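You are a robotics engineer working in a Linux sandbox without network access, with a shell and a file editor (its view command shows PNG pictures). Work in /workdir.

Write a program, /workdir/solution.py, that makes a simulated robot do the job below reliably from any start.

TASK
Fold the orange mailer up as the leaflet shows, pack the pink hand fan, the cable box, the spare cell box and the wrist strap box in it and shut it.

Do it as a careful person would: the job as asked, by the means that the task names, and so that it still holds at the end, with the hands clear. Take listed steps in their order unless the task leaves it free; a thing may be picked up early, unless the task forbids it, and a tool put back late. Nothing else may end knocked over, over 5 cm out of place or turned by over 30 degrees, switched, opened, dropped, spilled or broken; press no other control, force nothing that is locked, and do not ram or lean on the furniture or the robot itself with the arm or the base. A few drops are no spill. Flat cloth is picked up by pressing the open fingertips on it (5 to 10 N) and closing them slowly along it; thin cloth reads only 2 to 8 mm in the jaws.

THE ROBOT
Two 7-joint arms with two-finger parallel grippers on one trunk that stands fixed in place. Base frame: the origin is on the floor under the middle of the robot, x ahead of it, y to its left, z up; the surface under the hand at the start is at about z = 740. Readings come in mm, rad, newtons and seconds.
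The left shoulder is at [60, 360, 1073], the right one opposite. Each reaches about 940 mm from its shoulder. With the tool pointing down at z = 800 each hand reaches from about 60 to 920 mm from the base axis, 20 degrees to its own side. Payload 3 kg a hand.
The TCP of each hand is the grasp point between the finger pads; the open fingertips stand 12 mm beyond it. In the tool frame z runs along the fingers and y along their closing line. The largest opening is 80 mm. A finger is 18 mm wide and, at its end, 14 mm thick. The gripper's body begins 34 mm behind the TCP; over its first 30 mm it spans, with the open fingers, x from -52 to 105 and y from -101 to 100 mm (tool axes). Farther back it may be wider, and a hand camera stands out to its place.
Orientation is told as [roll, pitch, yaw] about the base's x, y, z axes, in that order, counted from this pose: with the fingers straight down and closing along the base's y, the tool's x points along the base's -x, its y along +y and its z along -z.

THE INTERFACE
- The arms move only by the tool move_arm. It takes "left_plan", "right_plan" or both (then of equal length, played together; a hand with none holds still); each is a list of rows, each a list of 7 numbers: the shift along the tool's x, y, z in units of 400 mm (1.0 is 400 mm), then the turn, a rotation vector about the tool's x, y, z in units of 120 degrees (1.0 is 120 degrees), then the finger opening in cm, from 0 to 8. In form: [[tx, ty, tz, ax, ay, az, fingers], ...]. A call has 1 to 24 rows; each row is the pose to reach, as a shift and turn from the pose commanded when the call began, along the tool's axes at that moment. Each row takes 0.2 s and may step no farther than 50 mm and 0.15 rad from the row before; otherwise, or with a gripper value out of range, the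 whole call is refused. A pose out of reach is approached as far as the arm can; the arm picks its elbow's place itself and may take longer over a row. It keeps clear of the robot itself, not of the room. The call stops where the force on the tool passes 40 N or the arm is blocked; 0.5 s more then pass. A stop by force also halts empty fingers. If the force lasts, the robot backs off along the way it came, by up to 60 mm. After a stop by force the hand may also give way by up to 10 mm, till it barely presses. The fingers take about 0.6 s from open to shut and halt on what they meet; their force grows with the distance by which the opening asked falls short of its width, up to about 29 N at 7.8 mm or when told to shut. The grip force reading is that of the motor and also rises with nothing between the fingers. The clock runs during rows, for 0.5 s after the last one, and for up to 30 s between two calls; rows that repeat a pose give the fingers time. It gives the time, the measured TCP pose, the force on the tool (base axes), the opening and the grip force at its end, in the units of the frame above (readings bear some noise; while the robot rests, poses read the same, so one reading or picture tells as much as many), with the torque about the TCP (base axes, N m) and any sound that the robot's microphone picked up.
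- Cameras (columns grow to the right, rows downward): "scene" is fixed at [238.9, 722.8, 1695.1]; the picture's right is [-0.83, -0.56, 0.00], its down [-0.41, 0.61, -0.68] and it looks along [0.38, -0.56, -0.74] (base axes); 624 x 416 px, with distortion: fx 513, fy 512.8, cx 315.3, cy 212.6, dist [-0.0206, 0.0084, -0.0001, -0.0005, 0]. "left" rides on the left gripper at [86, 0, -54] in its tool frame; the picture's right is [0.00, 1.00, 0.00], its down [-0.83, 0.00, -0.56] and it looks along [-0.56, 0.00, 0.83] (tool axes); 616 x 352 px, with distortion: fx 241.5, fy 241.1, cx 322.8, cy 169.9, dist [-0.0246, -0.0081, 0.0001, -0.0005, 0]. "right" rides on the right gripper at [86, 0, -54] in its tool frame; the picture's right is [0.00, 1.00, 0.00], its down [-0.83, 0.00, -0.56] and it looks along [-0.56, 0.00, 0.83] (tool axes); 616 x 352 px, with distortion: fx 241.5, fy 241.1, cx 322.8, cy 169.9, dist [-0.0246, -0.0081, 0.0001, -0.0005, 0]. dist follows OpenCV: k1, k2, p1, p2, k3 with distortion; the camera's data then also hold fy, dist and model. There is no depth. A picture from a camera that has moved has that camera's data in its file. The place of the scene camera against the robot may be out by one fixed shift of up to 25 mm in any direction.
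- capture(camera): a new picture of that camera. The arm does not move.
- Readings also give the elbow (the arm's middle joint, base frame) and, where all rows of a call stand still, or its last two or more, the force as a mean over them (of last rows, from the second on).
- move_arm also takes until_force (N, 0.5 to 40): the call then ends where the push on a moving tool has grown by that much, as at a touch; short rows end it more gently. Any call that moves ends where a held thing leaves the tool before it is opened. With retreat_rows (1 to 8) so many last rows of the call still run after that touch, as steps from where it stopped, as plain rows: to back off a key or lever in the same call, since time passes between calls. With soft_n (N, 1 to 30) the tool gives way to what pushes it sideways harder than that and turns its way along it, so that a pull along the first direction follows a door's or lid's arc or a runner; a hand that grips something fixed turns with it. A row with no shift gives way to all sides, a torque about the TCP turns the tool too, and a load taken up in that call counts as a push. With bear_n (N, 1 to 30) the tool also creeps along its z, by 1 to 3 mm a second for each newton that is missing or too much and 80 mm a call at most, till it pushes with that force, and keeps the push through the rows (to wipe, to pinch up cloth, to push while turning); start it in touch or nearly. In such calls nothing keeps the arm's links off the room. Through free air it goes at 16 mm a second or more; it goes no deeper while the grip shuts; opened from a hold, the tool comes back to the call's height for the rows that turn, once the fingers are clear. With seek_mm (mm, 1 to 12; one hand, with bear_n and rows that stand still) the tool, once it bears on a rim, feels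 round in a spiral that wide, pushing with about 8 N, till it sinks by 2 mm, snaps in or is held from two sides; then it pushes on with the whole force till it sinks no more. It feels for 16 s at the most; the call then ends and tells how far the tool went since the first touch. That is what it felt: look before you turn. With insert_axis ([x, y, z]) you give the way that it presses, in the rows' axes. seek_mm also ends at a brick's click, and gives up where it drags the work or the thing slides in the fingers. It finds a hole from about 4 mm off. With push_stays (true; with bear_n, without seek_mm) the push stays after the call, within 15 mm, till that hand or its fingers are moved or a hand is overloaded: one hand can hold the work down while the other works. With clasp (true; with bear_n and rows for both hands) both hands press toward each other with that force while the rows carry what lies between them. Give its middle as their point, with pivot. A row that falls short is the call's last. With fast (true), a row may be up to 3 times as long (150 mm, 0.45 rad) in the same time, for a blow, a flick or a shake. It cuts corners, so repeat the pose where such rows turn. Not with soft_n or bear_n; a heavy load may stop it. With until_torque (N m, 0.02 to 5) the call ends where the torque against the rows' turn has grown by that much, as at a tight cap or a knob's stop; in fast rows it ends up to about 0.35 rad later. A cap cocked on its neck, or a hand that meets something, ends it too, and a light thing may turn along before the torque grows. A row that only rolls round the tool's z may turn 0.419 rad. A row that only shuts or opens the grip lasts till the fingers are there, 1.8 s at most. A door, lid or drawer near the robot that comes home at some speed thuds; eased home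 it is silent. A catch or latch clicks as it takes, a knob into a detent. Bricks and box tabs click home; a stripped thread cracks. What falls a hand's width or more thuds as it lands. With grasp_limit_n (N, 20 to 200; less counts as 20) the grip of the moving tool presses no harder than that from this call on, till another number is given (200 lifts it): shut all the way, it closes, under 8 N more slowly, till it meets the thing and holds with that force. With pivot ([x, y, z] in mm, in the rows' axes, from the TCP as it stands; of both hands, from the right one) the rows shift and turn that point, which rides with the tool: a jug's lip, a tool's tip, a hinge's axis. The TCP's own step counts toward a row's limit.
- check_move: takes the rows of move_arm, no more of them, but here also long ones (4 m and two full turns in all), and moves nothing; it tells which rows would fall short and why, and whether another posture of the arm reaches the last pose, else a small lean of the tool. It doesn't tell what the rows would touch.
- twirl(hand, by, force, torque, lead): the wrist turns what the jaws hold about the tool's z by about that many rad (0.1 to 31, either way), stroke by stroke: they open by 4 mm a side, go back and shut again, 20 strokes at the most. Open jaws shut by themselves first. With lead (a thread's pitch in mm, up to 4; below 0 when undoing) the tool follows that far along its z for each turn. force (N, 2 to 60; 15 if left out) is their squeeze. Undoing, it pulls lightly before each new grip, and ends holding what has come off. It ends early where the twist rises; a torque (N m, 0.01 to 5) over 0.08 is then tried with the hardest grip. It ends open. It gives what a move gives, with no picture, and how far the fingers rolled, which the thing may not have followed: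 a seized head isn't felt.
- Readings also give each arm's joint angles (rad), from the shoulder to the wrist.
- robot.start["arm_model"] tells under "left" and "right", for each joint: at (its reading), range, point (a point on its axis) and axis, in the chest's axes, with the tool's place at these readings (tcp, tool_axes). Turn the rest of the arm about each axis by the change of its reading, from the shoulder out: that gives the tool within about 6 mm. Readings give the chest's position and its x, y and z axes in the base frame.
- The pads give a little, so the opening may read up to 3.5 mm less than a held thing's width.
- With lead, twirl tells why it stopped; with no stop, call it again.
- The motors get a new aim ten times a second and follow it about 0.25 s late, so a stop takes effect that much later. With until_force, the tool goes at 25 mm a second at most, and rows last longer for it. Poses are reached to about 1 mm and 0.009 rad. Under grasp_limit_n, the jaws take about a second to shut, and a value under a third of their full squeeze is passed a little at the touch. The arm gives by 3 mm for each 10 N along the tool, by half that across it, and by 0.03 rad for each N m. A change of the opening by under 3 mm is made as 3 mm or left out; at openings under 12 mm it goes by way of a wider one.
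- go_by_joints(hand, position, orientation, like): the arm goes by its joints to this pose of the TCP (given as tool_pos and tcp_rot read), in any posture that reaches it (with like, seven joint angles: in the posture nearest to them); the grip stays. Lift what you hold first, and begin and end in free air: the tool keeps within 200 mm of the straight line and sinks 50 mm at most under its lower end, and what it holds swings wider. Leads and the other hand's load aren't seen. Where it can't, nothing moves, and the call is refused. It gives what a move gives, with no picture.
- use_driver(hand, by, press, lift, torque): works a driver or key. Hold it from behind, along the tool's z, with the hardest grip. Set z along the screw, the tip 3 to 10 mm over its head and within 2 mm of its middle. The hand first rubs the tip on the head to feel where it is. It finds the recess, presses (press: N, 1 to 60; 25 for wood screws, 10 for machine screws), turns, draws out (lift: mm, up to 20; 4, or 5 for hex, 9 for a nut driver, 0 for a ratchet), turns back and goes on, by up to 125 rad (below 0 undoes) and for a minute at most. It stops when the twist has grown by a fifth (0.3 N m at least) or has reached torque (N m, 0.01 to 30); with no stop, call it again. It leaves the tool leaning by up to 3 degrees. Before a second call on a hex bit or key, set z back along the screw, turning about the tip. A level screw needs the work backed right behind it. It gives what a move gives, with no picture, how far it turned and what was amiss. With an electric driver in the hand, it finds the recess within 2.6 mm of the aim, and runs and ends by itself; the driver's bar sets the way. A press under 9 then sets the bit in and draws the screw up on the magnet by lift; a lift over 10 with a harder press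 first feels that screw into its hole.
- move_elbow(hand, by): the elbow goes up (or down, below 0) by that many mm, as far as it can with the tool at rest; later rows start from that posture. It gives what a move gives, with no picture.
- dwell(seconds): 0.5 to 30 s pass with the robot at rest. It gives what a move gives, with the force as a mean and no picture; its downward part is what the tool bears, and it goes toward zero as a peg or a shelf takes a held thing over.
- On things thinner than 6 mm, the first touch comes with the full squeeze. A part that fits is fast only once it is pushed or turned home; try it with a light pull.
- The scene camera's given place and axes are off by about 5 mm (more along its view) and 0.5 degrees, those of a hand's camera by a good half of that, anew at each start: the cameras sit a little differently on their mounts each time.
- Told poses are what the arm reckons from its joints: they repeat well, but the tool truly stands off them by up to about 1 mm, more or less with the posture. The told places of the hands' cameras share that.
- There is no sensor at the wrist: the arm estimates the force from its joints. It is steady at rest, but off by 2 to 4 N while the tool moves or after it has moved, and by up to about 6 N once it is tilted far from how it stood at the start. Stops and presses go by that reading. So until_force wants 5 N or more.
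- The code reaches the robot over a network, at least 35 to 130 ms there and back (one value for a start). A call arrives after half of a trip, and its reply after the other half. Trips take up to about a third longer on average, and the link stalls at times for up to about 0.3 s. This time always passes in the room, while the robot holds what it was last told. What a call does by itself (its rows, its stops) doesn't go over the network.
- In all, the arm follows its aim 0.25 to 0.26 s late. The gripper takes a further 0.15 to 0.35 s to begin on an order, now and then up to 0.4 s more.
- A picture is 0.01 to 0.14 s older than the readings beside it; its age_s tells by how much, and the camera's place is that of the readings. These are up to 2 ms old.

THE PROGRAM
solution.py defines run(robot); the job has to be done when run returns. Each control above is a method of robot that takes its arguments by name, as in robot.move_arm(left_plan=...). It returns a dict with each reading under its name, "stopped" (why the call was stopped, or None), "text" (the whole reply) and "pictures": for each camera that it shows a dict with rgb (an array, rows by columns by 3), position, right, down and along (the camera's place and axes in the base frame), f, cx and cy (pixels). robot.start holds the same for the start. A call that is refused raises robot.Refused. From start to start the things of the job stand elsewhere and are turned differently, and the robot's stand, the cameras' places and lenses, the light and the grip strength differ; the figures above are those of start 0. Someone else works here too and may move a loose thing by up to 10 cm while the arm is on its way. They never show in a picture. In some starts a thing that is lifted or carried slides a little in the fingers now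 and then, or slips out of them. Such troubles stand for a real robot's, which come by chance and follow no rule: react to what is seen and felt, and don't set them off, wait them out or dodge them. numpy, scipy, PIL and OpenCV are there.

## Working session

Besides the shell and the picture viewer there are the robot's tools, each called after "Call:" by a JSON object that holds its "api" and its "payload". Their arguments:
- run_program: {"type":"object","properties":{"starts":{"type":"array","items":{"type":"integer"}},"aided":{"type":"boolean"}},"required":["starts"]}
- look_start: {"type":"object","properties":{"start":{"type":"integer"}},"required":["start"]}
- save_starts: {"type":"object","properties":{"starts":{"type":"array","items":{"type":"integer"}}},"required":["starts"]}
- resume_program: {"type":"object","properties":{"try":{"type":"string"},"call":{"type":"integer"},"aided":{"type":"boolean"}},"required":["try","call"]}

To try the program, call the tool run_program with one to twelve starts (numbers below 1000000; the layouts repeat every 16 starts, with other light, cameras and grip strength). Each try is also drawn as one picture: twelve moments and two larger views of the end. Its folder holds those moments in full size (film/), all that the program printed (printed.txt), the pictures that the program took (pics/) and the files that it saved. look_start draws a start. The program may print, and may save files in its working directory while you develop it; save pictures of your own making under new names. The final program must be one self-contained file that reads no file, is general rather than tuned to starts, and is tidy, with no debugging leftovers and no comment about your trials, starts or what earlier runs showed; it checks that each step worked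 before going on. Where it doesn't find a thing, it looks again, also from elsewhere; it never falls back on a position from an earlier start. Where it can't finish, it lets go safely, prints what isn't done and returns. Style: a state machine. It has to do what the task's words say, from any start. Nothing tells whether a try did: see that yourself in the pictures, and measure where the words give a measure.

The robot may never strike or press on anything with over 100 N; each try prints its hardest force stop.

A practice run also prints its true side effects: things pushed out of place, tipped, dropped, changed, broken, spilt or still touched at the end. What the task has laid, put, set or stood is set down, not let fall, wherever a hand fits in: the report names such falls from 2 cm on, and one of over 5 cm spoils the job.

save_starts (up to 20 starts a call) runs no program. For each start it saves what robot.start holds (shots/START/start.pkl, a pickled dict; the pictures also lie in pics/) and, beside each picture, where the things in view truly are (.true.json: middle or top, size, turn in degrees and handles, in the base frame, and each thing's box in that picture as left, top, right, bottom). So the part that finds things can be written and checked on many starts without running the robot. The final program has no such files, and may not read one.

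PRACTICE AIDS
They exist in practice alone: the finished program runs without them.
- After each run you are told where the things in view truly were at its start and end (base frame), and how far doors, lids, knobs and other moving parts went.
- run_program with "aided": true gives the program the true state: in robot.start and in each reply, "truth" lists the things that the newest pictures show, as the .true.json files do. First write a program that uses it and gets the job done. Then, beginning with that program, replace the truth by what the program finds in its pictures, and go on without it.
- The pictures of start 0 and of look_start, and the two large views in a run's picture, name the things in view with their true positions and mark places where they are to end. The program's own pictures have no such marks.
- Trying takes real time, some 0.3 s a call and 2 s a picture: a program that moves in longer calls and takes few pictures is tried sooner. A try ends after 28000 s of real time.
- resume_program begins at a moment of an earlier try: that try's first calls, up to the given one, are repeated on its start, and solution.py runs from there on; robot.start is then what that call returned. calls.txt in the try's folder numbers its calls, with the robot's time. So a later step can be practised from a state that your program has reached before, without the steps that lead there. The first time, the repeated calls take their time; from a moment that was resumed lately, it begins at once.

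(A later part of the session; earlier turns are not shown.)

```bash
cd /workdir && cmp solution.py dev/old/solution_087.py && echo same && cat dev/fold.py
```

```text
same
from functools import partial
from contextlib import suppress
from model import *
# ---------------------------------------------------------------- folding
# Poses are given in the mailer's frame, mirrored so that X points to the working hand.
# Card springs back by almost half, so each crease is bent well past square and held.

OUT, REAR = vec(1, 0, 0), vec(0, 1, 0)
WALL, RIM = 76.5, 78.2                       # heights of the front and the side walls
DOUBLE_WALL = 9.4


def leaning(toward, degrees):
    """A finger direction, tipped from straight down."""
    return toward * sind(degrees) - UP * cosd(degrees)


def upright(frame, p, camera=-REAR, gap=80):
    return frame.pose(p, -UP, camera, gap)


def pin_pose(frame, spot, toward, lean, gap):
    """Fingertips on the flat blank, the hand leaning away from the work."""
    return frame.pose((*spot, CARD + 9 * sind(lean)), leaning(toward, lean), -toward, gap)


class Rake:
    """Both fingers side by side, swinging a panel about its crease with their flanks."""

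    GAP = 50

    def __init__(self, frame, crease, inward, length):
        self.frame, self.crease, self.inward, self.length = frame, vec(*crease, 0), inward, length

    def pose(self, u, z, lean=0.0, skew=0.0, roll=0.0):
        """The leading edge of the tips lies u inside the crease and z over the table."""
        Q = turn(UP, skew) @ turn(self.inward, -roll) @ turn(np.cross(self.inward, UP), lean)
        ahead = Q @ self.inward
        return self.frame.pose(self.crease + self.inward * u + UP * z - 9 * ahead, Q @ -UP, -ahead, self.GAP)

    def at(self, angle, lean, depth, push):
        """The pose that holds the panel at this angle, the tips depth mm past its free edge."""
        out, inner = vec(-cosd(angle), sind(angle)), vec(sind(angle), cosd(angle))
        edge = vec(0, CARD / 2) + out * self.length - inner * CARD / 2
        slope = min(lean, 90 - angle)
        return self.pose(*(edge + depth * vec(sind(slope), -cosd(slope)) + push * vec(cosd(lean), sind(lean))), lean)

    def hover(self, z):
        return self.pose(-self.length - 10, z)

    def walk_under(self, arms, push, lean):
        """Get the fingertips lower than the cut edge of a flat panel: one finger lifts the
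        edge a little by friction, the other steps in beside it. Returns the shift felt."""
        hand, inward, u = self.frame.worker, self.frame.direction(self.inward), -self.length
        skew, roll = np.degrees(vec(4.0, 7.0) / (self.GAP + 28))
        arms.go(hand, self.pose(u - 10, 6, 0, skew), step=20)
        idle = arms.force(hand)
        arms.go(hand, [self.pose(u - 10, z, 0, skew) for z in (2, -2)], step=1.2)
        over_table = (arms.force(hand) - idle)[2] > 1.5
        z = floor = arms.pose(hand).p[2] - TABLE_Z - TIP + 0.4 if over_table else 1.4
        arms.go(hand, [self.pose(u - 10, z, 0, skew), self.pose(u - 1, z, 0, skew)], step=2.5)
        u -= 1
        for _ in range(7):
            lack = push + (arms.force(hand) - idle) @ inward
            z -= arms.pose(hand).p[2] - TABLE_Z - TIP - floor
            if lack < 1.0:
                break
            u += min(3.0, lack / 2.2)
            arms.go(hand, self.pose(u, z, 0, skew), step=1.5)
        else:
            raise StepFailed("the fingers found no edge to push on")
        felt = (arms.pose(hand).p - self.pose(-self.length - 1.3, 0).p) @ inward
        arms.go(hand, [self.pose(u, z + 3.5, 0, skew, roll), self.pose(u + 2, z + 3.5, 0, 0, roll),
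                       self.pose(u + 0.5, z + 3.5, 0, -skew, roll), self.pose(u + 3, z + 7.5, 0.85 * lean, -skew),
                       self.pose(u + 4, z + 7.5, lean)], step=2)
        if (idle - arms.force(hand)) @ inward < 0.4 * push:
            raise StepFailed("the edge slipped off the fingers")
        return inward * felt + UP * floor


class Flap:
    """An end panel of the flat blank: it is raked upright and then serves as a handle."""

    def __init__(self, name, crease, length, inset, overbend, seconds, enough):
        self.name, self.crease, self.length, self.inset = name, crease, length, inset
        self.overbend, self.seconds, self.enough = overbend, seconds, enough
        self.inward = -np.sign(crease) * REAR

    def rake(self, frame):
        return Rake(frame, (12, self.crease), self.inward, self.length)

    def raked(self, frame, angle, slack=0.0):
        return self.rake(frame).at(angle, np.interp(angle, [10, 40, 95, 148], [8, 16, 19, 30]),
                                   np.interp(angle, [10, 45, 80], [5, 6, 13]), np.interp(angle, [10, 30], [5, 3]) - slack)

    def pinned(self, frame):
        return pin_pose(frame, (-12, self.crease + self.inward[1] * self.inset), -self.inward, 21, 80)

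    def handle(self, frame, camera, angle=93, gap=0):
        rising = UP * sind(angle) - self.inward * cosd(angle)
        return frame.pose(vec(25, self.crease, CARD / 2) + (self.length - 41) * rising, -rising, camera * OUT, gap)

    def fold(self, scene, frame, retry):
        """The helper pins the blank down, at a slightly different spot on each retry."""
        arms, worker, helper = scene.arms, frame.worker, frame.helper
        rake, angle = self.rake(frame), scene.mailer[self.name]
        pin = self.pinned(frame).moved(retry % 3 * frame.direction(8 * OUT - 4 * self.inward))
        start = rake.hover(0) if angle < 10 else self.raked(frame, angle, slack=20)
        arms.together({helper: [pin.at_height(130), pin.at_height(45)], worker: [start.at_height(130), start.moved(40 * UP)]})
        scene.confirm(worker)
        arms.press(helper, pin, 11)
        if angle < 10:
            felt = rake.walk_under(arms, push=12, lean=8)
        else:
            felt = np.zeros(3)
            arms.go(worker, start, step=10)
        angles = [a for a in (*sweep(10, 45, 4), *sweep(45, self.overbend, 7)) if a > angle]
        arms.go(worker, [self.raked(frame, a).moved(felt) for a in angles], step=10)
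        arms.wait(self.seconds)
        arms.go(worker, [self.raked(frame, a).moved(felt) for a in sweep(self.overbend, 52, 9)])
        arms.rise(130)


FLAPS = (Flap("front", crease=-69, length=75.6, inset=115, overbend=148, seconds=12, enough=76),
         Flap("tuck", crease=278.7, length=68.6, inset=87, overbend=122, seconds=3, enough=52))


def slide(scene, flap, camera, frames):
    """Draw the mailer over the table by a raised flap."""
    arms, hand = scene.arms, frames[0].worker
    grip = flap.handle(frames[0], camera, max(scene.mailer[flap.name], 82), 70)
    if scene.mailer["back"] > 35:
        arms.go(hand, grip.moved(frames[0].direction((240, -20, 0))).at_height(170))
    arms.go(hand, [grip.at_height(170), grip.at_height(105)])
    scene.confirm(hand, play=18)
    arms.go(hand, grip, step=10)
    arms.jaws(hand, 0)
    if not 1.5 < arms.gap(hand) < 6:
        raise StepFailed("the flap is not in the jaws")
    arms.go(hand, [flap.handle(frame, camera) for frame in frames], step=12, swing=0.06)
    scene.mailer.update(x=frames[-1].x, y=frames[-1].y, yaw=frames[-1].yaw)
    arms.release(hand, 70)
    arms.go(hand, arms.aim[hand].at_height(170), step=25)


def tuck_grip(frame, angle, tuck, gap=0):
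    """The hold on the tuck with back wall and lid at one angle; tuck counts from the table."""
    rising = vec(0, cosd(tuck), sind(tuck))
    return frame.pose(vec(-15, 69 + 209.4 * cosd(angle), CARD / 2 + 209.4 * sind(angle)) + 27 * rising, -rising, OUT, gap)


def fold_back_wall(scene, frame):
    """Lift back wall and lid by the tuck, then push them over from behind."""
    arms, worker, helper = scene.arms, frame.worker, frame.helper

    def behind(radius, angle, gap, lean):
        spot = vec(45, 69, CARD / 2) + turn(OUT, angle) @ vec(0, radius, -CARD / 2)
        return frame.pose(spot, leaning(-REAR, lean), OUT, gap, across=14 + gap / 2)

    def at_root(angle):
        return behind(66, angle, 80, np.interp(angle, [125, 150], [16, 8]))

    pin = pin_pose(frame, (-181, 0), OUT, 26, 60)
    arms.go(helper, [pin.moved(frame.direction((-70, 0, 90))), pin.at_height(40)])
    scene.confirm(worker)
    arms.press(helper, pin, 9)
    angle = scene.mailer["back"]
    if angle < 35:
        grip = tuck_grip(frame, angle, 97, 80)
        arms.go(worker, grip.moved(75 * UP))
        arms.go(worker, grip, step=10)
        arms.jaws(worker, 0)
        if not 1.5 < arms.gap(worker) < 6:
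            raise StepFailed("the tuck is not in the jaws")
        arms.go(worker, [tuck_grip(frame, a, np.interp(a, [0, 60, 128], [97, 120, 86])) for a in sweep(angle, 128, 5)])
        arms.wait(3)
        arms.go(worker, [tuck_grip(frame, a, np.interp(a, [68, 100, 128], [70, 98, 86])) for a in sweep(128, 68, 5)])
        arms.release(worker, 50)
        scene.mailer.update(back=62, tuck=2)
        angle = 62
        arms.go(worker, upright(frame, (0, 203, 263), OUT, 50))
    arms.go(worker, [behind(305, angle - 4.5, 0, 0), behind(270, angle - 7, 0, 0)])
    arms.go(worker, [behind(np.interp(a, [60, 110], [258, 250]), a, np.interp(a, [70, 120], [0, 80]),
                            np.interp(a, [60, 125], [0, 16])) for a in sweep(angle - 7, 125, 6)])
    arms.go(worker, [behind(r, 125, 80, 16) for r in sweep(250, 66, 20)] + [at_root(a) for a in sweep(125, 150, 3)])
    arms.wait(12)
    arms.go(worker, [at_root(a) for a in sweep(150, 125, 5)] + [behind(r, 125, 80, 16) for r in sweep(66, 250, 25)]
            + [behind(250, a, 80, np.interp(a, [90, 125], [0, 16])) for a in sweep(125, 78, 6)])
    arms.together({worker: [arms.aim[worker].moved(60 * UP), upright(frame, (250, 60, 300), OUT)],
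                   helper: [pin.moved(frame.direction((-20, 0, 30))), pin.moved(frame.direction((-90, 0, 110)))]})


def clamp_pose(frame, lift, gap):
    """The helper's hold on the front wall: in the jaws, its top edge under the palm."""
    return frame.pose((-84.5, -69, WALL - 43 + lift), leaning(OUT, 7), -OUT, gap)


def take_clamp(scene, frame):
    arms, helper = scene.arms, frame.helper
    arms.go(helper, [upright(frame, (-240, -75, 170), -OUT, 50), clamp_pose(frame, 70, 50)])
    scene.confirm(frame.worker)
    arms.go(helper, clamp_pose(frame, 12, 50), step=12)
    arms.swing_elbow(helper, -26)
    arms.jaws(helper, 14)
    arms.go(helper, clamp_pose(frame, 1, 14), step=3)
    arms.jaws(helper, 0)
    if not 1.5 < arms.gap(helper) < 6:
        raise StepFailed("the front wall is not in the jaws")
    arms.bear_down(helper, clamp_pose(frame, 0, 0), 9)


def drop_clamp(arms, frame):
    arms.jaws(frame.helper, 30)
    arms.go(frame.helper, clamp_pose(frame, 6, 30))
    arms.release(frame.helper)
    arms.swing_elbow(frame.helper, 60)
    arms.go(frame.helper, [clamp_pose(frame, 70, 30), upright(frame, (-240, -75, 170), -OUT, 30)])


def ear_pose(frame, end, angle, slack=0.0):
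    """The inner face of one finger on an ear; end is 1 for the back ear and -1 for the front."""
    def along(a):
        return vec(cosd(a), -end * sind(a), 0)

    heading = np.clip(angle, -18 if end > 0 else 35, 90)
    roll = np.interp(angle, [0, 20, 45, 80, 120], [27, 22, 16, 15, 13] if end > 0 else [0, 0, 0, 0, 10])
    gap = np.interp(angle, [0, 40, 90], [80, 80, 18] if end > 0 else [48, 36, 18])
    radius = np.interp(angle, [0, 35, 90, 125], [47 if end > 0 else 54, 47, 46, 53])
    Q = turn(OUT, np.interp(angle, [0, 30], [0, 7]) * (end > 0)) @ turn(REAR, roll)
    spot = vec(110, end * 71, 42) + radius * along(angle) + (CARD / 2 + slack) * along(angle - 90) + 9 * along(heading)
    return frame.pose(spot - gap / 2 * Q @ along(heading - 90), Q @ -UP, Q @ along(heading) * end, gap)


def fold_ears(scene, frame):
    """Turn the two ears of one side in, the back one first."""
    arms, worker = scene.arms, frame.worker
    take_clamp(scene, frame)
    for end, angle, slack, approach in ((1, -18, 16, [(40, 0, 60), (40, 0, 0)]), (-1, 0, 26, [(0, 0, 45)])):
        start = ear_pose(frame, end, angle, slack)
        arms.go(worker, [start.moved(frame.direction(shift)) for shift in approach] + [start], step=25)
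        arms.go(worker, [ear_pose(frame, end, a) for a in sweep(angle - 5, 146, 8)], step=13)
        arms.wait(8)
        arms.go(worker, [ear_pose(frame, end, a) for a in sweep(146, 72, 10)] + [ear_pose(frame, end, 72).moved(45 * UP)])
    arms.go(worker, upright(frame, (240, -60, 130), gap=30))
    drop_clamp(arms, frame)


def side_pose(frame, x, z, gap, roll=0.0, pitch=5.0):
    """The jaws across a side wall, with the inner corner of the outer fingertip at x, z."""
    Q = turn(OUT, pitch) @ turn(REAR, roll)
    return frame.pose(vec(x, 0, z) - Q @ OUT * gap / 2, Q @ -UP, Q @ -REAR, gap)


def latch_side(arms, frame):
    """Pinch the rolled wall upright and press it down with the palm. Tells whether its tabs clicked."""
    worker, clicks = frame.worker, arms.clicks
    pinch = side_pose(frame, 114.7, 36.5, DOUBLE_WALL)

    def press(gap):
        """Rocking lets the pinched wall slide between the pads."""
        arms.jaws(worker, gap)
        arms.bear_down(worker, pinch.opened(gap).moved(frame.direction(OUT)), 11)
        arms.go(worker, [arms.aim[worker].turned(REAR, a) for a in (2.5, -2.5, 2.5, -2.5, 0)], swing=0.03)

    # The box jerks as the wall snaps in, so the helper gives it play.
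    loose = clamp_pose(frame, 7, 6.5).moved(frame.direction(1.5 * REAR))
    arms.go(frame.helper, clamp_pose(frame, 1, 0), step=3)
    arms.jaws(frame.helper, loose.gap)
    for gap in (8.5, 7.5, 9.2, 8, 9.2, 7, 8.5, 9.4):
        with suppress(StepFailed):           # the wall is still in the jaws, so the work can go on
            arms.go(frame.helper, loose, step=4)
            for _ in range(3):
                arms.go(worker, [pinch.opened(4)] * 5, step=2)
                if arms.gap(worker) < DOUBLE_WALL + 0.3:
                    break
                arms.jaws(worker, arms.gap(worker) + 5)
            press(gap)
            if arms.clicks > clicks:         # the tabs click on entering their slots; this seats them
                press(DOUBLE_WALL)
        if arms.clicks > clicks:
            return True
    return False


def fold_side(scene, frame):
    """Raise a side wall, roll it over the ears and press its tabs home. Tells whether they clicked."""
    arms, worker = scene.arms, frame.worker
    rake, hand = Rake(frame, (113.2, 0), -OUT, 155), partial(side_pose, frame)

    def raked(angle):
        return rake.at(angle, np.interp(angle, [4, 15, 40], [10, 25, 36]), np.interp(angle, [4, 20, 35], [5, 23, 28]), 4)

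    def raising(angle):
        return hand(113.2 + 151 * cosd(angle) - np.interp(angle, [20, 80], [5, 2]), 151 * sind(angle) - 20.5,
                    np.interp(angle, [30, 70], [80, 45]), np.interp(angle, [20, 80], [14, 10]), np.interp(angle, [20, 80], [0, 5]))

    def on_inner_wall(bend, distance):
        rim = vec(113.2 - 6.6 * sind(bend / 2), 76.7 + 6.6 * cosd(bend / 2))
        return rim + distance * vec(-sind(bend), cosd(bend)) + CARD / 2 * vec(cosd(bend), sind(bend))

    def astride(inner_x, z, outer_x, roll):
        gap = (outer_x - inner_x) / cosd(roll)
        return hand(outer_x, z - gap * sind(roll), gap, roll)

    def rolling(bend):
        distance = min(np.interp(bend, [80, 130], [52, 62]), 41 / max(sind(bend - 90), 0.1))
        return astride(*on_inner_wall(bend, distance), np.interp(bend, [78, 95, 110], [134, 130, 115.5]),
                       np.interp(bend, [100, 135], [10, 0]))

    take_clamp(scene, frame)
    creases = [(name, frame.side) for name in SIDE_WALL[:3]]

    def edge_height():
        return np.dot((75.2, 6.6, 73.7), sind(np.cumsum([scene.mailer[name] for name in creases])))

    curl = scene.mailer[creases[1]] + scene.mailer[creases[2]]
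    if edge_height() < 42 and curl < 60:
        arms.go(worker, rake.hover(40))
        if edge_height() < 13:
            felt = rake.walk_under(arms, push=6, lean=10)
        else:
            felt = np.zeros(3)
            arms.go(worker, rake.pose(-165, 5, 10), step=6)
        arms.go(worker, [raked(a).moved(felt) for a in (*sweep(4, 24, 2.5), *sweep(24, 58, 5))])
        arms.wait(2)
        arms.go(worker, [raked(a).moved(felt) for a in sweep(58, 15, 8)] + [rake.pose(-175, 40), rake.pose(-175, 100)])
        scene.glance(worker, dict(zip(creases, (19, 6, 7))))
        if edge_height() < 42:
            raise StepFailed("the side wall has not risen")
    if curl < 60:
        arms.go(worker, [hand(285, 100, 80, 14, 0), hand(285, 35, 80, 14, 0)])
        arms.go(worker, [raising(a) for a in sweep(20, 95, 5)])
        arms.go(worker, [hand(*on_inner_wall(bend, 44), 34, 10) for bend in sweep(15, 88, 7)])
        x, z = on_inner_wall(88, 44)
        arms.go(worker, hand(x, z, 0, 10))
        arms.go(worker, [astride(x + 3 + t * (54 - x), z + 16, x + 3 + t * (131 - x), 10) for t in np.linspace(0, 1, 7)])
        arms.go(worker, [rolling(bend) for bend in sweep(76, 112, 4)])
    else:
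        arms.go(worker, [hand(215, 130, 80, 40), hand(200, 48, 80, 40)], step=25)
        arms.go(worker, [hand(114.7 + 64 * cosd(a), max(48, 64 * sind(a)), 80, 40) for a in sweep(30, 90, 6)], step=8)
    arms.go(worker, [rolling(bend) for bend in (*sweep(108, 136, 4), *sweep(136, 156, 2.5))], step=8)
    arms.go(worker, hand(115, 36, 18), step=3)
    latched = latch_side(arms, frame)
    arms.go(worker, hand(114.7, 40, 7.5).opened(36), step=5)
    arms.release(worker, 36)
    arms.go(worker, [arms.aim[worker].moved(70 * UP), upright(frame, (280, -30, 150), gap=36)])
    drop_clamp(arms, frame)
    return latched


def fold_wing(scene, frame):
    """Poke a wing of the upright lid forward while the helper's palm holds the box down."""
    arms, worker, helper = scene.arms, frame.worker, frame.helper

    def poking(angle, slack=0.0):
        x = 102.3 + 48 * cosd(angle) + CARD / 2 * sind(angle)
        y = 69 - 48 * sind(angle) + CARD / 2 * cosd(angle) + slack + np.interp(angle, [80, 100], [14, 0])
        gap = max(0, 73 - y)
        return frame.pose((x, y + gap / 2, 157), leaning(-OUT, 78), -UP, gap)

    out, aside = frame.direction(OUT), upright(frame, (280, 0, 170), OUT, 0)
    way = [upright(frame, p) for p in ((-290, -50, 130), (-2, -87, WALL + 29), (-2, -84, WALL - 31))]
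    arms.together({helper: way[:2], worker: [aside, poking(0, 18).moved(50 * out)]})
    scene.confirm(helper)
    arms.together({helper: way[2], worker: poking(0, 18)}, step=15)
    arms.press(helper, upright(frame, (-2, -81, WALL - 46)), 10)
    arms.go(worker, [poking(a) for a in sweep(-5, 146, 6)])
    arms.wait(10)
    arms.go(worker, [poking(a) for a in sweep(146, 100, 10)] + [poking(100).moved(100 * out)])
    arms.together({worker: aside, helper: way[1::-1]})


def ray(slope):
    """The direction of a lid that rises at this slope from its hinge."""
    return vec(0, -cosd(slope), sind(slope))


def ridge(slope, x=-25):
    """A point on the crease between lid and tuck."""
    return vec(x, 69, WALL) + 134.7 * ray(slope)


def hold_box(scene, frame):
    """Lay the helper's fingertips on a side wall, just outside the lid's swing. Returns the way back."""
    arms, helper = scene.arms, frame.helper
    hold = frame.pose((-109.5 - scene.hold_trim, -5, RIM + 9), leaning(OUT, 82), UP, 80)
    way = [upright(frame, (-300, -20, 200)), upright(frame, (-280, 0, 170), OUT), hold.moved(frame.direction((-60, 0, 40)))]
    arms.go(helper, way)
    scene.confirm(frame.worker)
    arms.go(helper, [hold.moved(frame.direction((-20, 0, 15))), hold.moved(12 * UP)], step=15)
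    arms.press(helper, hold, 10)
    return way[::-1]


def reopen_lid(scene, frame):
    """Lift a lid whose tuck has missed the box, with a finger under the tuck."""
    arms, worker = scene.arms, frame.worker

    def under_tuck(slope, x=76):
        return frame.pose(ridge(slope, x) + 5 * ray(slope) + 46 * ray(slope - 90), leaning(-OUT, 78), UP, 0)

    way_back, slope = hold_box(scene, frame), max(90 - scene.mailer["lid"], 25)
    way = [upright(frame, (300, -20, 200), gap=0), upright(frame, (280, 0, 200), -OUT, 0)]
    arms.go(worker, [*way, under_tuck(slope, 150)])
    arms.go(worker, under_tuck(slope), step=10)
    arms.go(worker, [under_tuck(a) for a in sweep(slope, 112, 4)])
    arms.wait(6)
    arms.go(worker, [under_tuck(a) for a in sweep(112, 60, 6)] + [under_tuck(60, 170)], step=20)
    arms.together({worker: way[::-1], frame.helper: way_back})


def shut_lid(scene, frame):
    """Crease the tuck, lower the lid, steer the tuck in behind the front wall and press the lid home."""
    arms, worker, helper = scene.arms, frame.worker, frame.helper

    def fork(tuck, gap, radius=27):
        return frame.pose(ridge(slope) + radius * ray(slope - tuck), -ray(slope - tuck), OUT, gap)

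    def lowering(slope):
        spot = ridge(slope) - np.interp(slope, [30, 80], [21, 12]) * ray(slope) + CARD / 2 * ray(slope + 90)
        return frame.pose(spot, leaning(-REAR, np.interp(slope, [30, 80], [30, 8])), OUT, 0, across=14)

    def astride(slope, tuck, gap=None):
        """One fingertip on the lid and the other on the tuck."""
        on_lid = ridge(slope) - 35 * ray(slope) + CARD / 2 * ray(slope + 90)
        span = ridge(slope) + 44 * ray(slope - tuck) + CARD / 2 * ray(slope - tuck + 90) - on_lid
        gap = gap or np.linalg.norm(span)
        return frame.pose(on_lid, np.cross(OUT, span), OUT, gap, across=-gap / 2)

    def check_hold():
        if not arms.still_presses(helper):
            scene.hold_trim = max(scene.hold_trim - 2, -4)
            raise StepFailed("the box is no longer held")

    slope, tuck = 90 - scene.mailer["lid"], scene.mailer["tuck"]
    way_back = hold_box(scene, frame)
    if slope > 80 and tuck < 35:
        arms.go(worker, [upright(frame, (260, 60, 315), OUT), fork(tuck, 80, 95)])
        arms.go(worker, fork(tuck, 80), step=15)
        arms.jaws(worker, 5)
        arms.go(worker, [fork(a, 5) for a in sweep(tuck, 100, 5)])
        arms.wait(8)
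        arms.go(worker, [fork(a, 5) for a in sweep(100, 58, 7)])
        arms.jaws(worker, 30)
        arms.go(worker, [fork(58, 30, 90), fork(20, 30, 90)])
    arms.go(worker, [lowering(slope + 10).moved(40 * UP), lowering(slope + 10)])
    check_hold()
    try:
        arms.go(worker, [lowering(a) for a in sweep(slope + 10, 30, 4)], until_force=20)
    except StepFailed:                       # a wing has come down on the helper's fingers
        scene.hold_trim = min(scene.hold_trim + 2, 4)
        raise
    arms.jaws(worker, 78)
    check_hold()
    arms.go(worker, [astride(30, 0, 78), astride(35, 40)], step=12)
    arms.go(worker, [astride(35, a) for a in sweep(40, 112, 4.5)])
    check_hold()
    arms.go(worker, [astride(a, 112) for a in sweep(35, 25, 1.5)])
    arms.go(worker, [astride(24, a) for a in sweep(112, 50, 8)])
    arms.go(worker, [astride(a, 2 * a, 70) for a in sweep(24, 1, 1.5)])
    arms.go(worker, arms.aim[worker].moved(-9 * UP), step=1.5)
    arms.wait(12)
    arms.go(worker, arms.aim[worker].moved(30 * UP), step=5)
    arms.together({worker: arms.aim[worker].moved(80 * UP), helper: way_back})
```

```bash
cd /workdir && cat dev/job.py && cat dev/scene.py
```

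```text
from contextlib import suppress
from collections import Counter
from functools import partial
from pack import *
# ---------------------------------------------------------------- the state machine


class Job:
    """Each state is a method that returns the next one. After every piece of hand work
    comes `check`, which looks at the mailer, and `choose`, which goes by what was seen."""

    TRIES = 12

    def __init__(self, robot):
        self.arms = Arms(robot)
        self.scene = Scene(self.arms)
        self.station = None
        self.expected, self.tries = {}, Counter()

    def run(self, state):
        while state:
            try:
                state = state()
            except (StepFailed, self.arms.robot.Refused) as trouble:
                print("Backing off:", trouble)
                state = self.recover

    def attempt(self, state, subject, *details):
        self.tries[state, subject] += 1
        return partial(state, subject, *details) if self.tries[state, subject] <= self.TRIES else self.give_up

    def with_room(self, zone, frames, *work):
        """That piece of work, or first the clearing away of goods that lie in its zone."""
        for name in Planner(self.scene).in_the_way(zone, frames):
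            return self.attempt(self.clear_away, name, [(zone, frames)])
        return self.attempt(*work)

    def astray(self):
        """Whether the mailer needs bringing to the station; once a wing is in, its handle is out of reach."""
        mailer = self.scene.mailer
        mark, play, spin = (250 * REAR, 15, 9) if mailer["back"] < 35 else (MIDDLE, 45, 14)
        shift = np.linalg.norm(mailer.frame().point(mark) - self.station.point(mark))
        wings_in = max(mailer["wing", side] for side in SIDES) > 30
        return not wings_in and (shift > play or abs(wrap(mailer["yaw"] - self.station.yaw)) > spin)

    def survey(self):
        self.scene.survey()
        self.station = Planner(self.scene).station()
        return self.check

    def check(self):
        self.scene.track(self.expected)
        self.expected = {}
        return self.choose

    def choose(self):
        scene, mailer = self.scene, self.scene.mailer
        if scene.missing():
            return self.attempt(self.search_goods, len(scene.packed))
        planner = Planner(scene)
        flat = [flap for flap in FLAPS if mailer[flap.name] < flap.enough and mailer["back"] < 35]
        for leeway, flap, side in product((ENOUGH, *SCANT) if len(flat) == 2 else (ENOUGH,), flat, SIDES):
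            if planner.can_fold(flap, mailer.frame(side), leeway):
                return self.with_room(flap_zone(mailer, flap), [mailer.frame()], self.raise_flap, flap, side)
        if flat or self.astray():
            goals = planner.place_to_fold(flat[0], self.station) if flat else [self.station]
            handles = [flap for flap in FLAPS if flap not in flat] if mailer["back"] < 35 else FLAPS[:1]
            flap, camera, frames = planner.route(handles, goals)
            return self.with_room(slide_zone(mailer, flap), frames, self.move_mailer, flap, camera, frames)
        ears = [s for s in SIDES if min(mailer["front ear", s], mailer["back ear", s]) < 55 and mailer["outer", s] < 15]
        if mailer["back"] < 77 and len(ears) == 2:
            return self.with_room(STATION_ZONE, [self.station], self.raise_back, self.station.side)
        for side in ears:
            return self.attempt(self.turn_ears, side)
        for side in set(SIDES) - scene.latched:
            return self.attempt(self.lock_side, side)
        for name, good in scene.packed.items():
            if isinstance(good, Fan) and len(scene.packed) == 1 and mailer.frame().local(good.frame().origin)[1] < 20:
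                return self.attempt(self.stow_fan, name)
        grips = {name: planner.grip(name)[1] for name in GOODS if name in scene.goods}
        for name, grip in grips.items():
            if grip:
                return self.attempt(self.pack, name) if grip.packs else self.attempt(self.clear_away, name, [])
        if grips:
            return self.give_up
        if mailer["lid"] > 83:
            return None
        for side in SIDES:
            if mailer["wing", side] < 68 and mailer["lid"] < 20:
                return self.attempt(self.turn_wing, side)
        slope = 90 - mailer["lid"]
        if slope < 50 and (ridge(slope) + 68.6 * ray(slope - mailer["tuck"]))[1] < -80:
            return self.attempt(self.reopen, self.station.side)
        return self.attempt(self.shut, self.station.side)

    def search_goods(self, _):
        scene = self.scene
        if len(scene.latched) == 2:
            self.arms.go("right", upright(scene.mailer.frame(), (270, -50, 200), OUT))
            look_inside(scene, "right")
        scene.find_goods(scene.wide_views())
        return self.check

    def clear_away(self, name, claims):
        mailer = self.scene.mailer
        park(self.scene, name, claims + [(card_zone(mailer), [mailer.frame()]), (STATION_ZONE, [self.station])])
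        return self.check

    def raise_flap(self, flap, side):
        self.expected = {flap.name: flap.enough + 10}
        flap.fold(self.scene, self.scene.mailer.frame(side), retry=self.tries[self.raise_flap, flap] - 1)
        return self.check

    def move_mailer(self, flap, camera, frames):
        slide(self.scene, flap, camera, frames)
        return self.check

    def raise_back(self, side):
        self.expected = {"back": 85, "lid": 1, "tuck": 3}
        fold_back_wall(self.scene, self.scene.mailer.frame(side))
        return self.check

    def turn_ears(self, side):
        fold_ears(self.scene, self.scene.mailer.frame(side))
        self.expected = {("back ear", side): 79, ("front ear", side): 79}
        return self.check

    def lock_side(self, side):
        self.expected = {(name, side): 90 for name in SIDE_WALL}
        if fold_side(self.scene, self.scene.mailer.frame(side)):
            self.scene.latched.add(side)
        return self.check

    def pack(self, name):
        put_in = pack_fan if isinstance(GOODS[name], Fan) else pack_carton
        look_inside(self.scene, put_in(self.scene, name))
        return self.check

    def stow_fan(self, name):
        look_inside(self.scene, push_fan_back(self.scene, self.scene.packed[name]))
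        return self.check

    def turn_wing(self, side):
        self.expected = {("wing", side): 82}
        fold_wing(self.scene, self.scene.mailer.frame(side))
        return self.check

    def shut(self, side):
        self.expected = {"lid": 90, "tuck": 90, ("wing", 1): 90, ("wing", -1): 90}
        shut_lid(self.scene, self.scene.mailer.frame(side))
        return self.check

    def reopen(self, side):
        self.expected = {"lid": 8}
        reopen_lid(self.scene, self.scene.mailer.frame(side))
        return self.check

    def recover(self):
        self.tries[self.recover] += 1
        if self.tries[self.recover] > 5 * self.TRIES:
            return self.give_up
        self.arms.back_off()
        self.scene.rest()
        return self.check if self.scene.mailer else self.survey

    def give_up(self):
        scene, undone = self.scene, []
        if len(scene.latched) < 2:
            undone.append("the mailer is not folded up")
        undone += [f"the {name} is not packed" for name in GOODS if name not in scene.packed]
        print("Not done:", ", ".join(undone + ["the mailer is not shut"]))
        with suppress(StepFailed, self.arms.robot.Refused):
            self.arms.back_off()


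def run(robot):
    job = Job(robot)
    job.run(job.survey)
from itertools import cycle
from sight import *
from fold import *


class Scene:
    """What the robot knows of the table, and the looks that keep it true."""

    def __init__(self, arms):
        self.arms = arms
        self.mounts, self.gains = {hand: np.zeros(6) for hand in HANDS}, {}
        self.middle = Frame(500, 0, -90)
        self.viewpoints = cycle([(0, 0), (110, 0), (50, 70), (170, 40)])
        self.mailer = self.ground = self.doubted = None
        self.goods, self.packed, self.latched = {}, {}, set()
        self.hold_trim = 0                   # how much farther out than it looks the held wall was felt to be

    def view(self, hand):
        view = View(self.arms.robot.capture(camera=hand)["pictures"][hand], self.arms.pose(hand), self.mounts[hand])
        if hand not in self.gains:
            self.gains[hand] = view.white_balance()
        view.rgb *= self.gains[hand]
        return view

    def both_sides(self, spot, fingers, camera):
        return {frame.worker: frame.pose(spot, fingers, camera, 80) for frame in map(self.middle.on, SIDES)}

    def flanking(self, y):
        """High on either side of the mailer, the cameras on it."""
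        return self.both_sides((300, y, 260), leaning(-OUT, 15), OUT)

    def rest(self):
        with suppress(OutOfReach):
            self.arms.together(self.flanking(20))
        for hand, pose in self.flanking(20).items():
            self.arms.unwind(hand, pose)

    def views_from(self, poses):
        self.arms.together({hand: [pose, pose] for hand, pose in poses.items()})
        self.arms.true_aims()
        return [self.view(hand) for hand in poses]

    def wide_views(self):
        """Pictures of the whole table, taken from other places each time."""
        x, y = next(self.viewpoints)
        return (self.views_from(self.both_sides((230 + x, y - 100, 330), -UP, -REAR)) + self.views_from(self.flanking(20))
                + self.views_from(self.both_sides((250 + x, y + 60, 330), -UP, REAR)))

    def survey(self):
        """Find the flat blank, true the cameras on it, and find the goods and the free table."""
        views = self.wide_views()
        blank = Mailer(dict.fromkeys(PANELS, 0.0), colour="orange", x=self.middle.x + 40, y=self.middle.y, yaw=0)
        blank = fit(views, search_place(views, blank, 294, 180))
        blank = fit(views, blank, mounts=list(self.mounts.values()), searches=(6, 4, 3, 3))
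        if agreement(views, blank) < 0.9:
            raise StepFailed("no flat mailer is in sight")
        self.find_goods(views)
        self.ground = Ground(views[:2] + views[4:], [blank, *self.goods.values()])
        self.goods = {name: good for name, good in self.goods.items() if self.on_table(good.frame().origin)}
        self.mailer = blank

    def on_table(self, point):
        return self.ground.bears(point) if self.ground else 200 < point[0] < 920 and abs(point[1]) < 700

    def on_bare_table(self, point):
        return self.on_table(point) and not (self.ground and self.ground.is_covered(point))

    def missing(self):
        return [name for name in GOODS if name not in self.goods and name not in self.packed]

    def find_goods(self, views):
        for name in self.missing():
            found = find_good(views, GOODS[name], self.on_bare_table) or find_good(views, GOODS[name], self.on_table)
            if found:
                self.goods[name] = found

    def follow(self, hand, name):
        """Look at one of the goods from close by. Returns how far it is from where it was thought to be."""
        views, before = [self.view(hand)], self.goods.pop(name)
        there = before.frame().origin
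        nearby = find_good(views, GOODS[name], lambda p: self.on_bare_table(p) and np.linalg.norm(p - there) < 170, whole=False)
        found = max(fit(views, before, searches=(8, 5, 3, 3)), nearby or before, key=lambda good: agreement(views, good, 10))
        if agreement(views, found, 10) < 0.5:
            raise StepFailed(f"the {name} is no longer there")
        self.goods[name] = found
        return np.linalg.norm(found.frame().origin - there)

    def track(self, expected):
        """Look at the mailer from rest; expected holds the likely angles of the creases just worked on."""
        self.middle = Frame(np.clip(self.mailer["x"], 470, 580), np.clip(self.mailer["y"], -110, 60), -90)
        views = self.views_from(self.flanking(-90)) if self.mailer.but(expected)["back"] > 35 else []
        self.rest()
        views = [view.ignore(self.packed.values()) for view in views + self.views_from(self.flanking(20))]
        self.mailer = locate_mailer(views, self.mailer, expected)
        self.latched = {side for side in self.latched if self.mailer["outer", side] > 78}
        self.mailer.update({(name, side): 90 for name in SIDE_WALL for side in self.latched})

    def glance(self, hand, expected):
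        """Measure some creases of the mailer while it is held fast."""
        seen = refit_mailer([self.view(hand)], self.mailer.but(expected), expected)
        self.mailer.update({name: seen[name] for name in expected})

    def confirm(self, hand, play=9):
        """Make sure, just before touching it, that the mailer is still where it was.
        A doubt that the wider look has just cleared up is not raised again."""
        views, there = [self.view(hand).ignore(self.packed.values())], self.mailer.frame().origin
        cleared, self.doubted = self.doubted is not None and np.linalg.norm(there - self.doubted) < 5, None
        shift = np.linalg.norm(fit(views, self.mailer).frame().origin - there)
        if not cleared and (shift > play or agreement(views, self.mailer, 30) < 0.75):
            self.doubted = there
            raise StepFailed("the mailer has been moved")
```

```bash
cd /workdir && ls && ls -d */088* */087* 2>/dev/null | head -40; cat dev/use; cat dev/wrap.py
```

```text
__pycache__
dev
pics
runs
shots
solution.py
start0
v
runs/087_start201
runs/087_start202
runs/087_start203
runs/087_start204
runs/087_start205
runs/087_start206
runs/087_start207
runs/087_start208
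runs/087_start212
runs/087_start213
runs/088_start16004
runs/088_start16005
runs/088_start16009
runs/088_start16012
runs/088_start16013
runs/088_start16015
runs/088_start8001
runs/088_start8002
runs/088_start8003
runs/088_start8006
runs/088_start8007
runs/088_start8008
#!/bin/bash
# make solution.py the debug wrapper with the given options
cat > /workdir/solution.py <<EE
import sys
sys.path.insert(0,'/workdir/dev')
from wrap import run,OPT
OPT.update($1)
EE
"debug wrapper: logs calls and truth, saves views and job states"
import sys,time,json
sys.path.insert(0,'/workdir/dev')
import job as J, scene as S, motion
from dbg import *
from shots import true_mailer,fine_mailer,NAMES,TN
from functools import partial
OPT=dict(fix=False,stop=None,resume=None,maxrec=4)
def nm(k): return short(TN[k])
class DScene(S.Scene):
    def view(s,hand):
        spy=s.arms.robot; r=spy.capture(camera=hand); p=dict(r['pictures'][hand]); s.fresh=getattr(s,'fresh',set())|{t['name'] for t in r.get('truth') or []}; t=s.arms.pose(hand)
        pickle.dump(dict({k:v for k,v in p.items() if k!='rgb'},png=cv2.imencode('.png',p['rgb'])[1],cam=hand,T=dict(spy.T),fresh={t['name'] for t in r.get('truth') or []},tool=(t.p,t.R,t.gap),mount=s.mounts[hand].copy(),tag=sys._getframe(1).f_code.co_name if 'views_from' not in (sys._getframe(1).f_code.co_name,sys._getframe(2).f_code.co_name) else '',state=spy.state,
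            mailer=dict(s.mailer or {}),expected=getattr(s,'exp',None)),open(f'view{spy.n:03d}.pkl','wb'))
        v=S.View(p,t,s.mounts[hand])
        if hand not in s.gains: s.gains[hand]=v.white_balance()
        v.rgb*=s.gains[hand]; return v
    def track(s,expected):
        s.exp=dict(expected); s.fresh=set(); spy=s.arms.robot
        vf=s.views_from; keep=[]; s.views_from=lambda p:keep.append(vf(p)) or keep[-1]
        try: super().track(expected)
        finally: s.exp=None; del s.views_from
        m=s.mailer; o=f"  seen {m['x']:.0f},{m['y']:.0f},{m['yaw']:.0f} agree {S.agreement(sum(keep,[]),m,30):.2f} "
        if 'orange mailer' in spy.T:
            t=true_mailer(spy.T); t.update({k:np.nan for k in TN if 'orange mailer '+TN[k] not in s.fresh}); e=[m['x']-t['x'],m['y']-t['y'],wrap(m['yaw']-t['yaw'])]
            o+='err %.1f,%.1f,%.1f '%tuple(e)+' '.join(f"{nm(k)}={m[k]:.0f}/{t[k]:.0f}" for k in TN if k in expected or abs(m[k]-t[k])>12)
            if OPT['fix']:
                if np.hypot(*e[:2])>3.5 or abs(e[2])>1.5: m.update({k:t[k] for k in S.PLACE}); o+=' FIXPOSE'
                for k in TN:
                    if (m[k] or k in expected) and abs(m[k]-t[k])>14: m[k]=t[k]; o+=' FIX'+nm(k)
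        else: o+=' '.join(f"{nm(k)}={m[k]:.0f}" for k in expected)
        for n,g in s.packed.items(): o+=f" {n[:4]}{np.round(m.frame().local(g.frame().origin)[:2]).astype(int).tolist()}" if 'pack' in spy.state or 'stow' in spy.state else ''
        print(o,file=spy.f,flush=True)
import pack
_c=pack.carry_to
def carry_to(arms,hand,frame,pose):
    _c(arms,hand,frame,pose); DJob.me.scene.view(hand)
pack.carry_to=carry_to
import cv2
class DJob(J.Job):
    def __init__(s,robot):
        super().__init__(robot); s.scene=DScene(s.arms); DJob.me=s
    def run(s,state):
        spy=s.arms.robot; rec=0
        while state:
            name=getattr(state,'func',state).__name__; a=getattr(state,'args',())
            label=name+(f"({getattr(a[0],'name',a[0])})" if a else '')
            if name=='choose':
                sc=s.scene; pickle.dump(dict(scene={k:v for k,v in vars(sc).items() if k!='arms'},job={k:v for k,v in vars(s).items() if k not in('arms','scene','tries')},aim=s.arms.aim),open(f'state{spy.n:03d}.pkl','wb'))
            elif name!='check': print(f"## {spy.n} {label} t={s.arms.reading['clock']:.0f}",file=spy.f,flush=True)
            if name not in('check','choose'): spy.state=label
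            if OPT['stop'] and label.startswith(OPT['stop']): return
            try: state=state()
            except (StepFailed,spy.Refused) as e:
                print(f'## FAIL {label}: {e}',file=spy.f,flush=True); print('FAIL',label,str(e)[:70]); state=s.recover; rec+=1
                if rec>OPT['maxrec']: return
        print('## end',spy.n,file=spy.f,flush=True)
def run(robot):
    spy=Spy(robot); spy.Refused=robot.Refused; spy.state=''; job=DJob(spy)
    if OPT['resume']:
        tr,n=OPT['resume']; d=pickle.load(open(f'/workdir/runs/{tr}/state{n:03d}.pkl','rb')); spy.n=n
        vars(job.scene).update(d['scene']); vars(job).update(d['job']); job.arms.aim=d['aim']
        return job.run(job.choose)
    job.run(job.survey)
```

```bash
cd /workdir && ls runs/088_start8008 | head -20; for d in runs/087_* runs/088_*; do echo "== $d: $(wc -l < $d/calls.txt) calls"; cut -c1-200 $d/printed.txt; done
```

```text
calls.txt
film
film.png
pics
printed.txt
solution.py
== runs/087_start201: 623 calls
Backing off: stopped in row 6 (left hand): the force on the tool passed its limit at 40 N (the readings are from after the stop); the commanded pose is now the measured one
Backing off: stopped in row 6 (left hand): the force on the tool passed its limit at 40 N (the readings are from after the stop); the commanded pose is now the measured one
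Backing off: stopped in row 7 (left hand): the force on the tool passed its limit at 40 N (the readings are from after the stop); the commanded pose is now the measured one
Backing off: stopped in row 6 (right hand): the force on the tool passed its limit at 51 N (the readings are from after the stop); the commanded pose is now the measured one
Backing off: stopped in row 6 (right hand): the force on the tool passed its limit at 51 N (the readings are from after the stop); the commanded pose is now the measured one
== runs/087_start202: 511 calls
== runs/087_start203: 536 calls
== runs/087_start204: 541 calls
== runs/087_start205: 607 calls
Backing off: the edge slipped off the fingers
Backing off: stopped in row 3 (left hand): the force on the tool passed its limit at 40 N (the readings are from after the stop); the commanded pose is now the measured one
Backing off: stopped in row 1 (left hand): the force on the tool passed its limit at 40 N (the readings are from after the stop); the commanded pose is now the measured one
Backing off: stopped in row 3 (left hand): the force on the tool passed its limit at 40 N (the readings are from after the stop); the commanded pose is now the measured one
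Backing off: stopped in row 3 (left hand): the force on the tool passed its limit at 40 N (the readings are from after the stop); the commanded pose is now the measured one
== runs/087_start206: 516 calls
== runs/087_start207: 629 calls
Backing off: stopped in row 12 (right hand): the held thing left the tool; the commanded pose is now the measured one
Backing off: stopped in row 4 (right hand): the held thing left the tool; the commanded pose is now the measured one
== runs/087_start208: 509 calls
== runs/087_start212: 580 calls
Backing off: the hand can't get at the cable box
== runs/087_start213: 523 calls
== runs/088_start16004: 616 calls
Backing off: stopped in row 5 (right hand): the held thing left the tool; the commanded pose is now the measured one
Backing off: stopped in row 2 (left hand): the force on the tool passed its limit at 40 N (the readings are from after the stop); the commanded pose is now the measured one
Backing off: stopped in row 5 (left hand): the force on the tool passed its limit at 40 N (the readings are from after the stop); the commanded pose is now the measured one
== runs/088_start16005: 550 calls
Backing off: the edge slipped off the fingers
== runs/088_start16009: 517 calls
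Backing off: stopped in row 3 (left hand): the force on the tool passed its limit at 40 N (the readings are from after the stop); the commanded pose is now the measured one
== runs/088_start16012: 724 calls
Backing off: stopped in row 6 (right hand): the force on the tool passed its limit at 51 N (the readings are from after the stop); the commanded pose is now the measured one
Backing off: stopped in row 6 (right hand): the force on the tool passed its limit at 66 N (the readings are from after the stop); the commanded pose is now the measured one
Backing off: stopped in row 17 (right hand): the held thing left the tool; the commanded pose is now the measured one
Backing off: stopped in row 5 (right hand): the held thing left the tool; the commanded pose is now the measured one
Backing off: stopped in row 16 (right hand): the held thing left the tool; the commanded pose is now the measured one
== runs/088_start16013: 513 calls
== runs/088_start16015: 557 calls
Backing off: stopped in row 5 (left hand): the force on the tool passed its limit at 40 N (the readings are from after the stop); the commanded pose is now the measured one
Backing off: stopped in row 4 (left hand): the force on the tool passed its limit at 40 N (the readings are from after the stop); the commanded pose is now the measured one
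== runs/088_start8001: 522 calls
Backing off: the edge slipped off the fingers
== runs/088_start8002: 508 calls
== runs/088_start8003: 508 calls
== runs/088_start8006: 574 calls
Backing off: the edge slipped off the fingers
Backing off: stopped in row 9 (right hand): the force on the tool passed its limit at 40 N (the readings are from after the stop); the commanded pose is now the measured one
== runs/088_start8007: 497 calls
== runs/088_start8008: 566 calls
Backing off: stopped in row 7 (right hand): the force on the tool passed its limit at 43 N (the readings are from after the stop); the commanded pose is now the measured one
Backing off: stopped in row 3 (right hand): the force on the tool passed its limit at 64 N (the readings are from after the stop); the commanded pose is now the measured one
```

```bash
cd /workdir && cat dev/dbg.py; cat dev/s; head -5 runs/088_start8008/calls.txt; grep -n -i "stop" runs/088_start8008/calls.txt runs/088_start16012/calls.txt runs/087_start201/calls.txt | cut -c1-260
```

```text
import numpy as np
from motion import *
import shape
SH={'left ':'L','right ':'R','outer wall':'out','inner wall':'in','wall top':'top','front ear':'fe','back ear':'be','front wall':'F','back wall':'B','lid wing':'w','tuck flap':'tuck','orange mailer ':''}
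def short(n):
    for a,b in SH.items(): n=n.replace(a,b)
    return n
LIM=[[-2.86,2.86],[-1.73,1.73],[-2.86,2.86],[0.105,3.037],[-2.86,2.86],[-0.576,3.124],[-3.648,2.077]]
STD=('clock','left_','right_','chest','left joints allow','right joints allow','stops so far')
def swivel(r,h):
    "elbow's angle out of the upright plane through shoulder and wrist; >0 outward"
    import kin
    P=kin.fk(h,r[h+'_joint angles'],True)[2]; a=unit(P[4]-P[0]); e=P[3]-P[0]; side=unit(np.cross(a,UP))*MIRROR[h]; up=unit(UP-a*a[2])
    return np.degrees(np.arctan2(e@side,e@up))
class Spy:
    """wraps robot: logs each call to log.txt, keeps truth"""
    def __init__(s,robot):
        s.r=robot; s.start=robot.start; s.T={}; s.A={}; s.n=0; s.f=open('log.txt','w'); s.tag=''; s.M=None; s.lastM=''; s.warn=''; s.quiet=False; s.last=robot.start; s.note(robot.start,'start',HANDS)
    def note(s,r,name,hands):
        ch=[]
        for t in r.get('truth') or []:
            s.T[t['name']]=t
            if 'now' in t:
                k=short(t['name'])
                if abs(t['now']-s.A.get(k,0))>0.9: ch.append(f"{k}={t['now']:.0f}"); s.A[k]=t['now']
        o=f"{s.n} {s.tag} "; s.tag=''
        m=s.T.get('orange mailer')
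        if m: s.M=Frame(*m['centre'][:2],m['yaw'])
        if name=='capture':
            if ch: print(o+'cap '+' '.join(ch),file=s.f,flush=True)
            return
        M=s.M or Frame(0,0,0)
        for h in hands:
            o+=f"{h[0]}{np.round(M.local(r[h+'_tool_pos']),1).tolist()}F{np.round(r[h+'_contact_force']@M.axes).astype(int).tolist()}g{r[h+'_grip_width']:.{int(7<r[h+'_grip_width']<13)}f} "
        if m:
            ms=f"M{[int(v) for v in m['centre']]}{m['yaw']:.0f}t{m['tilt']} ".replace('742]','741]')
            if ms!=s.lastM: o+=ms; s.lastM=ms
        o+=' '.join(sorted(ch))+s.warn; s.warn=''
        for h in hands:
            for i,q in enumerate(r[h+'_joint angles']):
                lo,hi=LIM[i]
                if min(q-lo,hi-q)<0.12 or (i==2 and abs(q)>1.7): o+=f' {h[0]}J{i+1}={q:.2f}'
        for h in hands:
            w=swivel(r,h)
            if abs(w)>12: o+=f' {h[0]}sw{w:.0f}'
        if not 'jf' in vars(s): s.jf=open('joints.txt','w')
        print(s.n,*[f"{h[0]} {np.round(r[h+'_joint angles'],2).tolist()} {swivel(r,h):.0f}" for h in HANDS],file=s.jf,flush=True)
        o+=' '.join(' !'+l[:150] for l in r['text'].split('\n') if l and not l.startswith(STD))
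        print(o.replace(', ',','),file=s.f,flush=True)
    def __getattr__(s,name):
        def call(**kw):
            if name=='move_arm': s.clear(kw)
            r=getattr(s.r,name)(**kw); s.n+=1
            if 'left_tool_pos' in r: s.last=r
            if name!='check_move': s.note(r,name,[h for h in HANDS if h+'_plan' in kw or kw.get('hand')==h] or HANDS)
            return r
        return call
    def frame(s):
        m=s.T['orange mailer']; return Frame(*m['centre'][:2],m['yaw'])
    def clear(s,kw):
        n=len(kw.get('left_plan') or kw.get('right_plan')); best=(1e9,''); low=(1e9,''); sp=1e9
        for i in sorted(set(list(range(0,n,2))+[n-1])):
            P={}
            for h in HANDS:
                R=Rotation.from_euler('xyz',s.last[h+'_tcp_rot']).as_matrix()@TOOL_DOWN; p=np.array(s.last[h+'_tool_pos']); g=s.last[h+'_grip_width']
                if h+'_plan' in kw:
                    w=np.array(kw[h+'_plan'][i]); p=p+R@w[:3]*400; R=R@Rotation.from_rotvec(w[3:6]*np.radians(120)).as_matrix(); g=w[6]*10
                    low=min(low,shape.lowest(Pose(p,R,g))); sp=min(sp,spare_reach(h,Pose(p,R,g)))
                P[h]=Pose(p,R,g)
            best=min(best,shape.between(P['left'],P['right']))
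        if best[0]<15: s.warn+=f' HH{best[0]:.0f}:{best[1]}'
        if low[0]<12: s.warn+=f' LOW{low[0]:.0f}:{low[1]}'
        if sp<25: s.warn+=f' REACH{sp:.0f}'
import pickle,os
class DArms(Arms):
    """keeps the aims per call so that a try can be resumed at any moment"""
    def __init__(s,spy,tr=None,call=0):
        super().__init__(spy); s.base=call; s.hist={}
        f=f'/workdir/runs/{tr}/aims.pkl'
        if tr and os.path.exists(f):
            s.hist={k:v for k,v in pickle.load(open(f,'rb')).items() if k<=call}
            if s.hist: s.aim={h:Pose(*v) for h,v in s.hist[max(s.hist)].items()}
    def _play(s,rows,options):
        r=super()._play(rows,options)
        s.hist[s.base+s.robot.n]={h:(a.p,a.R,a.gap) for h,a in s.aim.items()}
        pickle.dump(s.hist,open('aims.pkl','wb'))
        return r
#!/bin/bash
# state summary of the runs of the last call (or of run prefix $1); only notable looks are shown
cd /workdir; n=${1:-$(ls runs|tail -1|cut -c1-3)}; for d in runs/${n}*; do echo "== $d"; python - $d <<'P'
import sys,re
o=''
for l in open(sys.argv[1]+'/log.txt'):
    if l.startswith('## '): o+=' | '+re.sub(r' t=\d+','',l[3:].strip()).replace('raise_flap','flap').replace('move_mailer','mv').replace('turn_','').replace('lock_side','lock').replace('hand fan','fan').replace('spare cell box','cell').replace('cable box','cable').replace('wrist strap box','strap').replace('clear_away','park')[:95]
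    elif l.startswith('  seen'):
        e=re.search(r'err (\S+)',l)
        if e and max(abs(float(v)) for v in e.group(1).split(','))>2.2: o+=' ERR'+e.group(1)
        for k,a,b in re.findall(r'(\w+)=(-?\d+)/(-?\d+)',l):
            if abs(int(a)-int(b))>10 or k in('Rw','Lw') and int(b)<85 or k=='lid' and int(a)>20: o+=f' {k}={a}/{b}'
        e=re.search(r'agree (\S+)',l)
        if e and float(e.group(1))<0.93: o+=' A'+e.group(1)
print(o)
P
done
1 2.3 s move_arm
2 2.4 s capture
3 2.5 s capture
4 5.7 s move_arm
5 5.7 s capture
```

```bash
cd /workdir && mkdir -p dev/old/m087 && cp dev/{motion,model,sight,fold,scene,plan,pack,job}.py dev/old/m087/ && dev/use "maxrec=12" && cat solution.py
```

```text
import sys
sys.path.insert(0,'/workdir/dev')
from wrap import run,OPT
OPT.update(maxrec=12)
```

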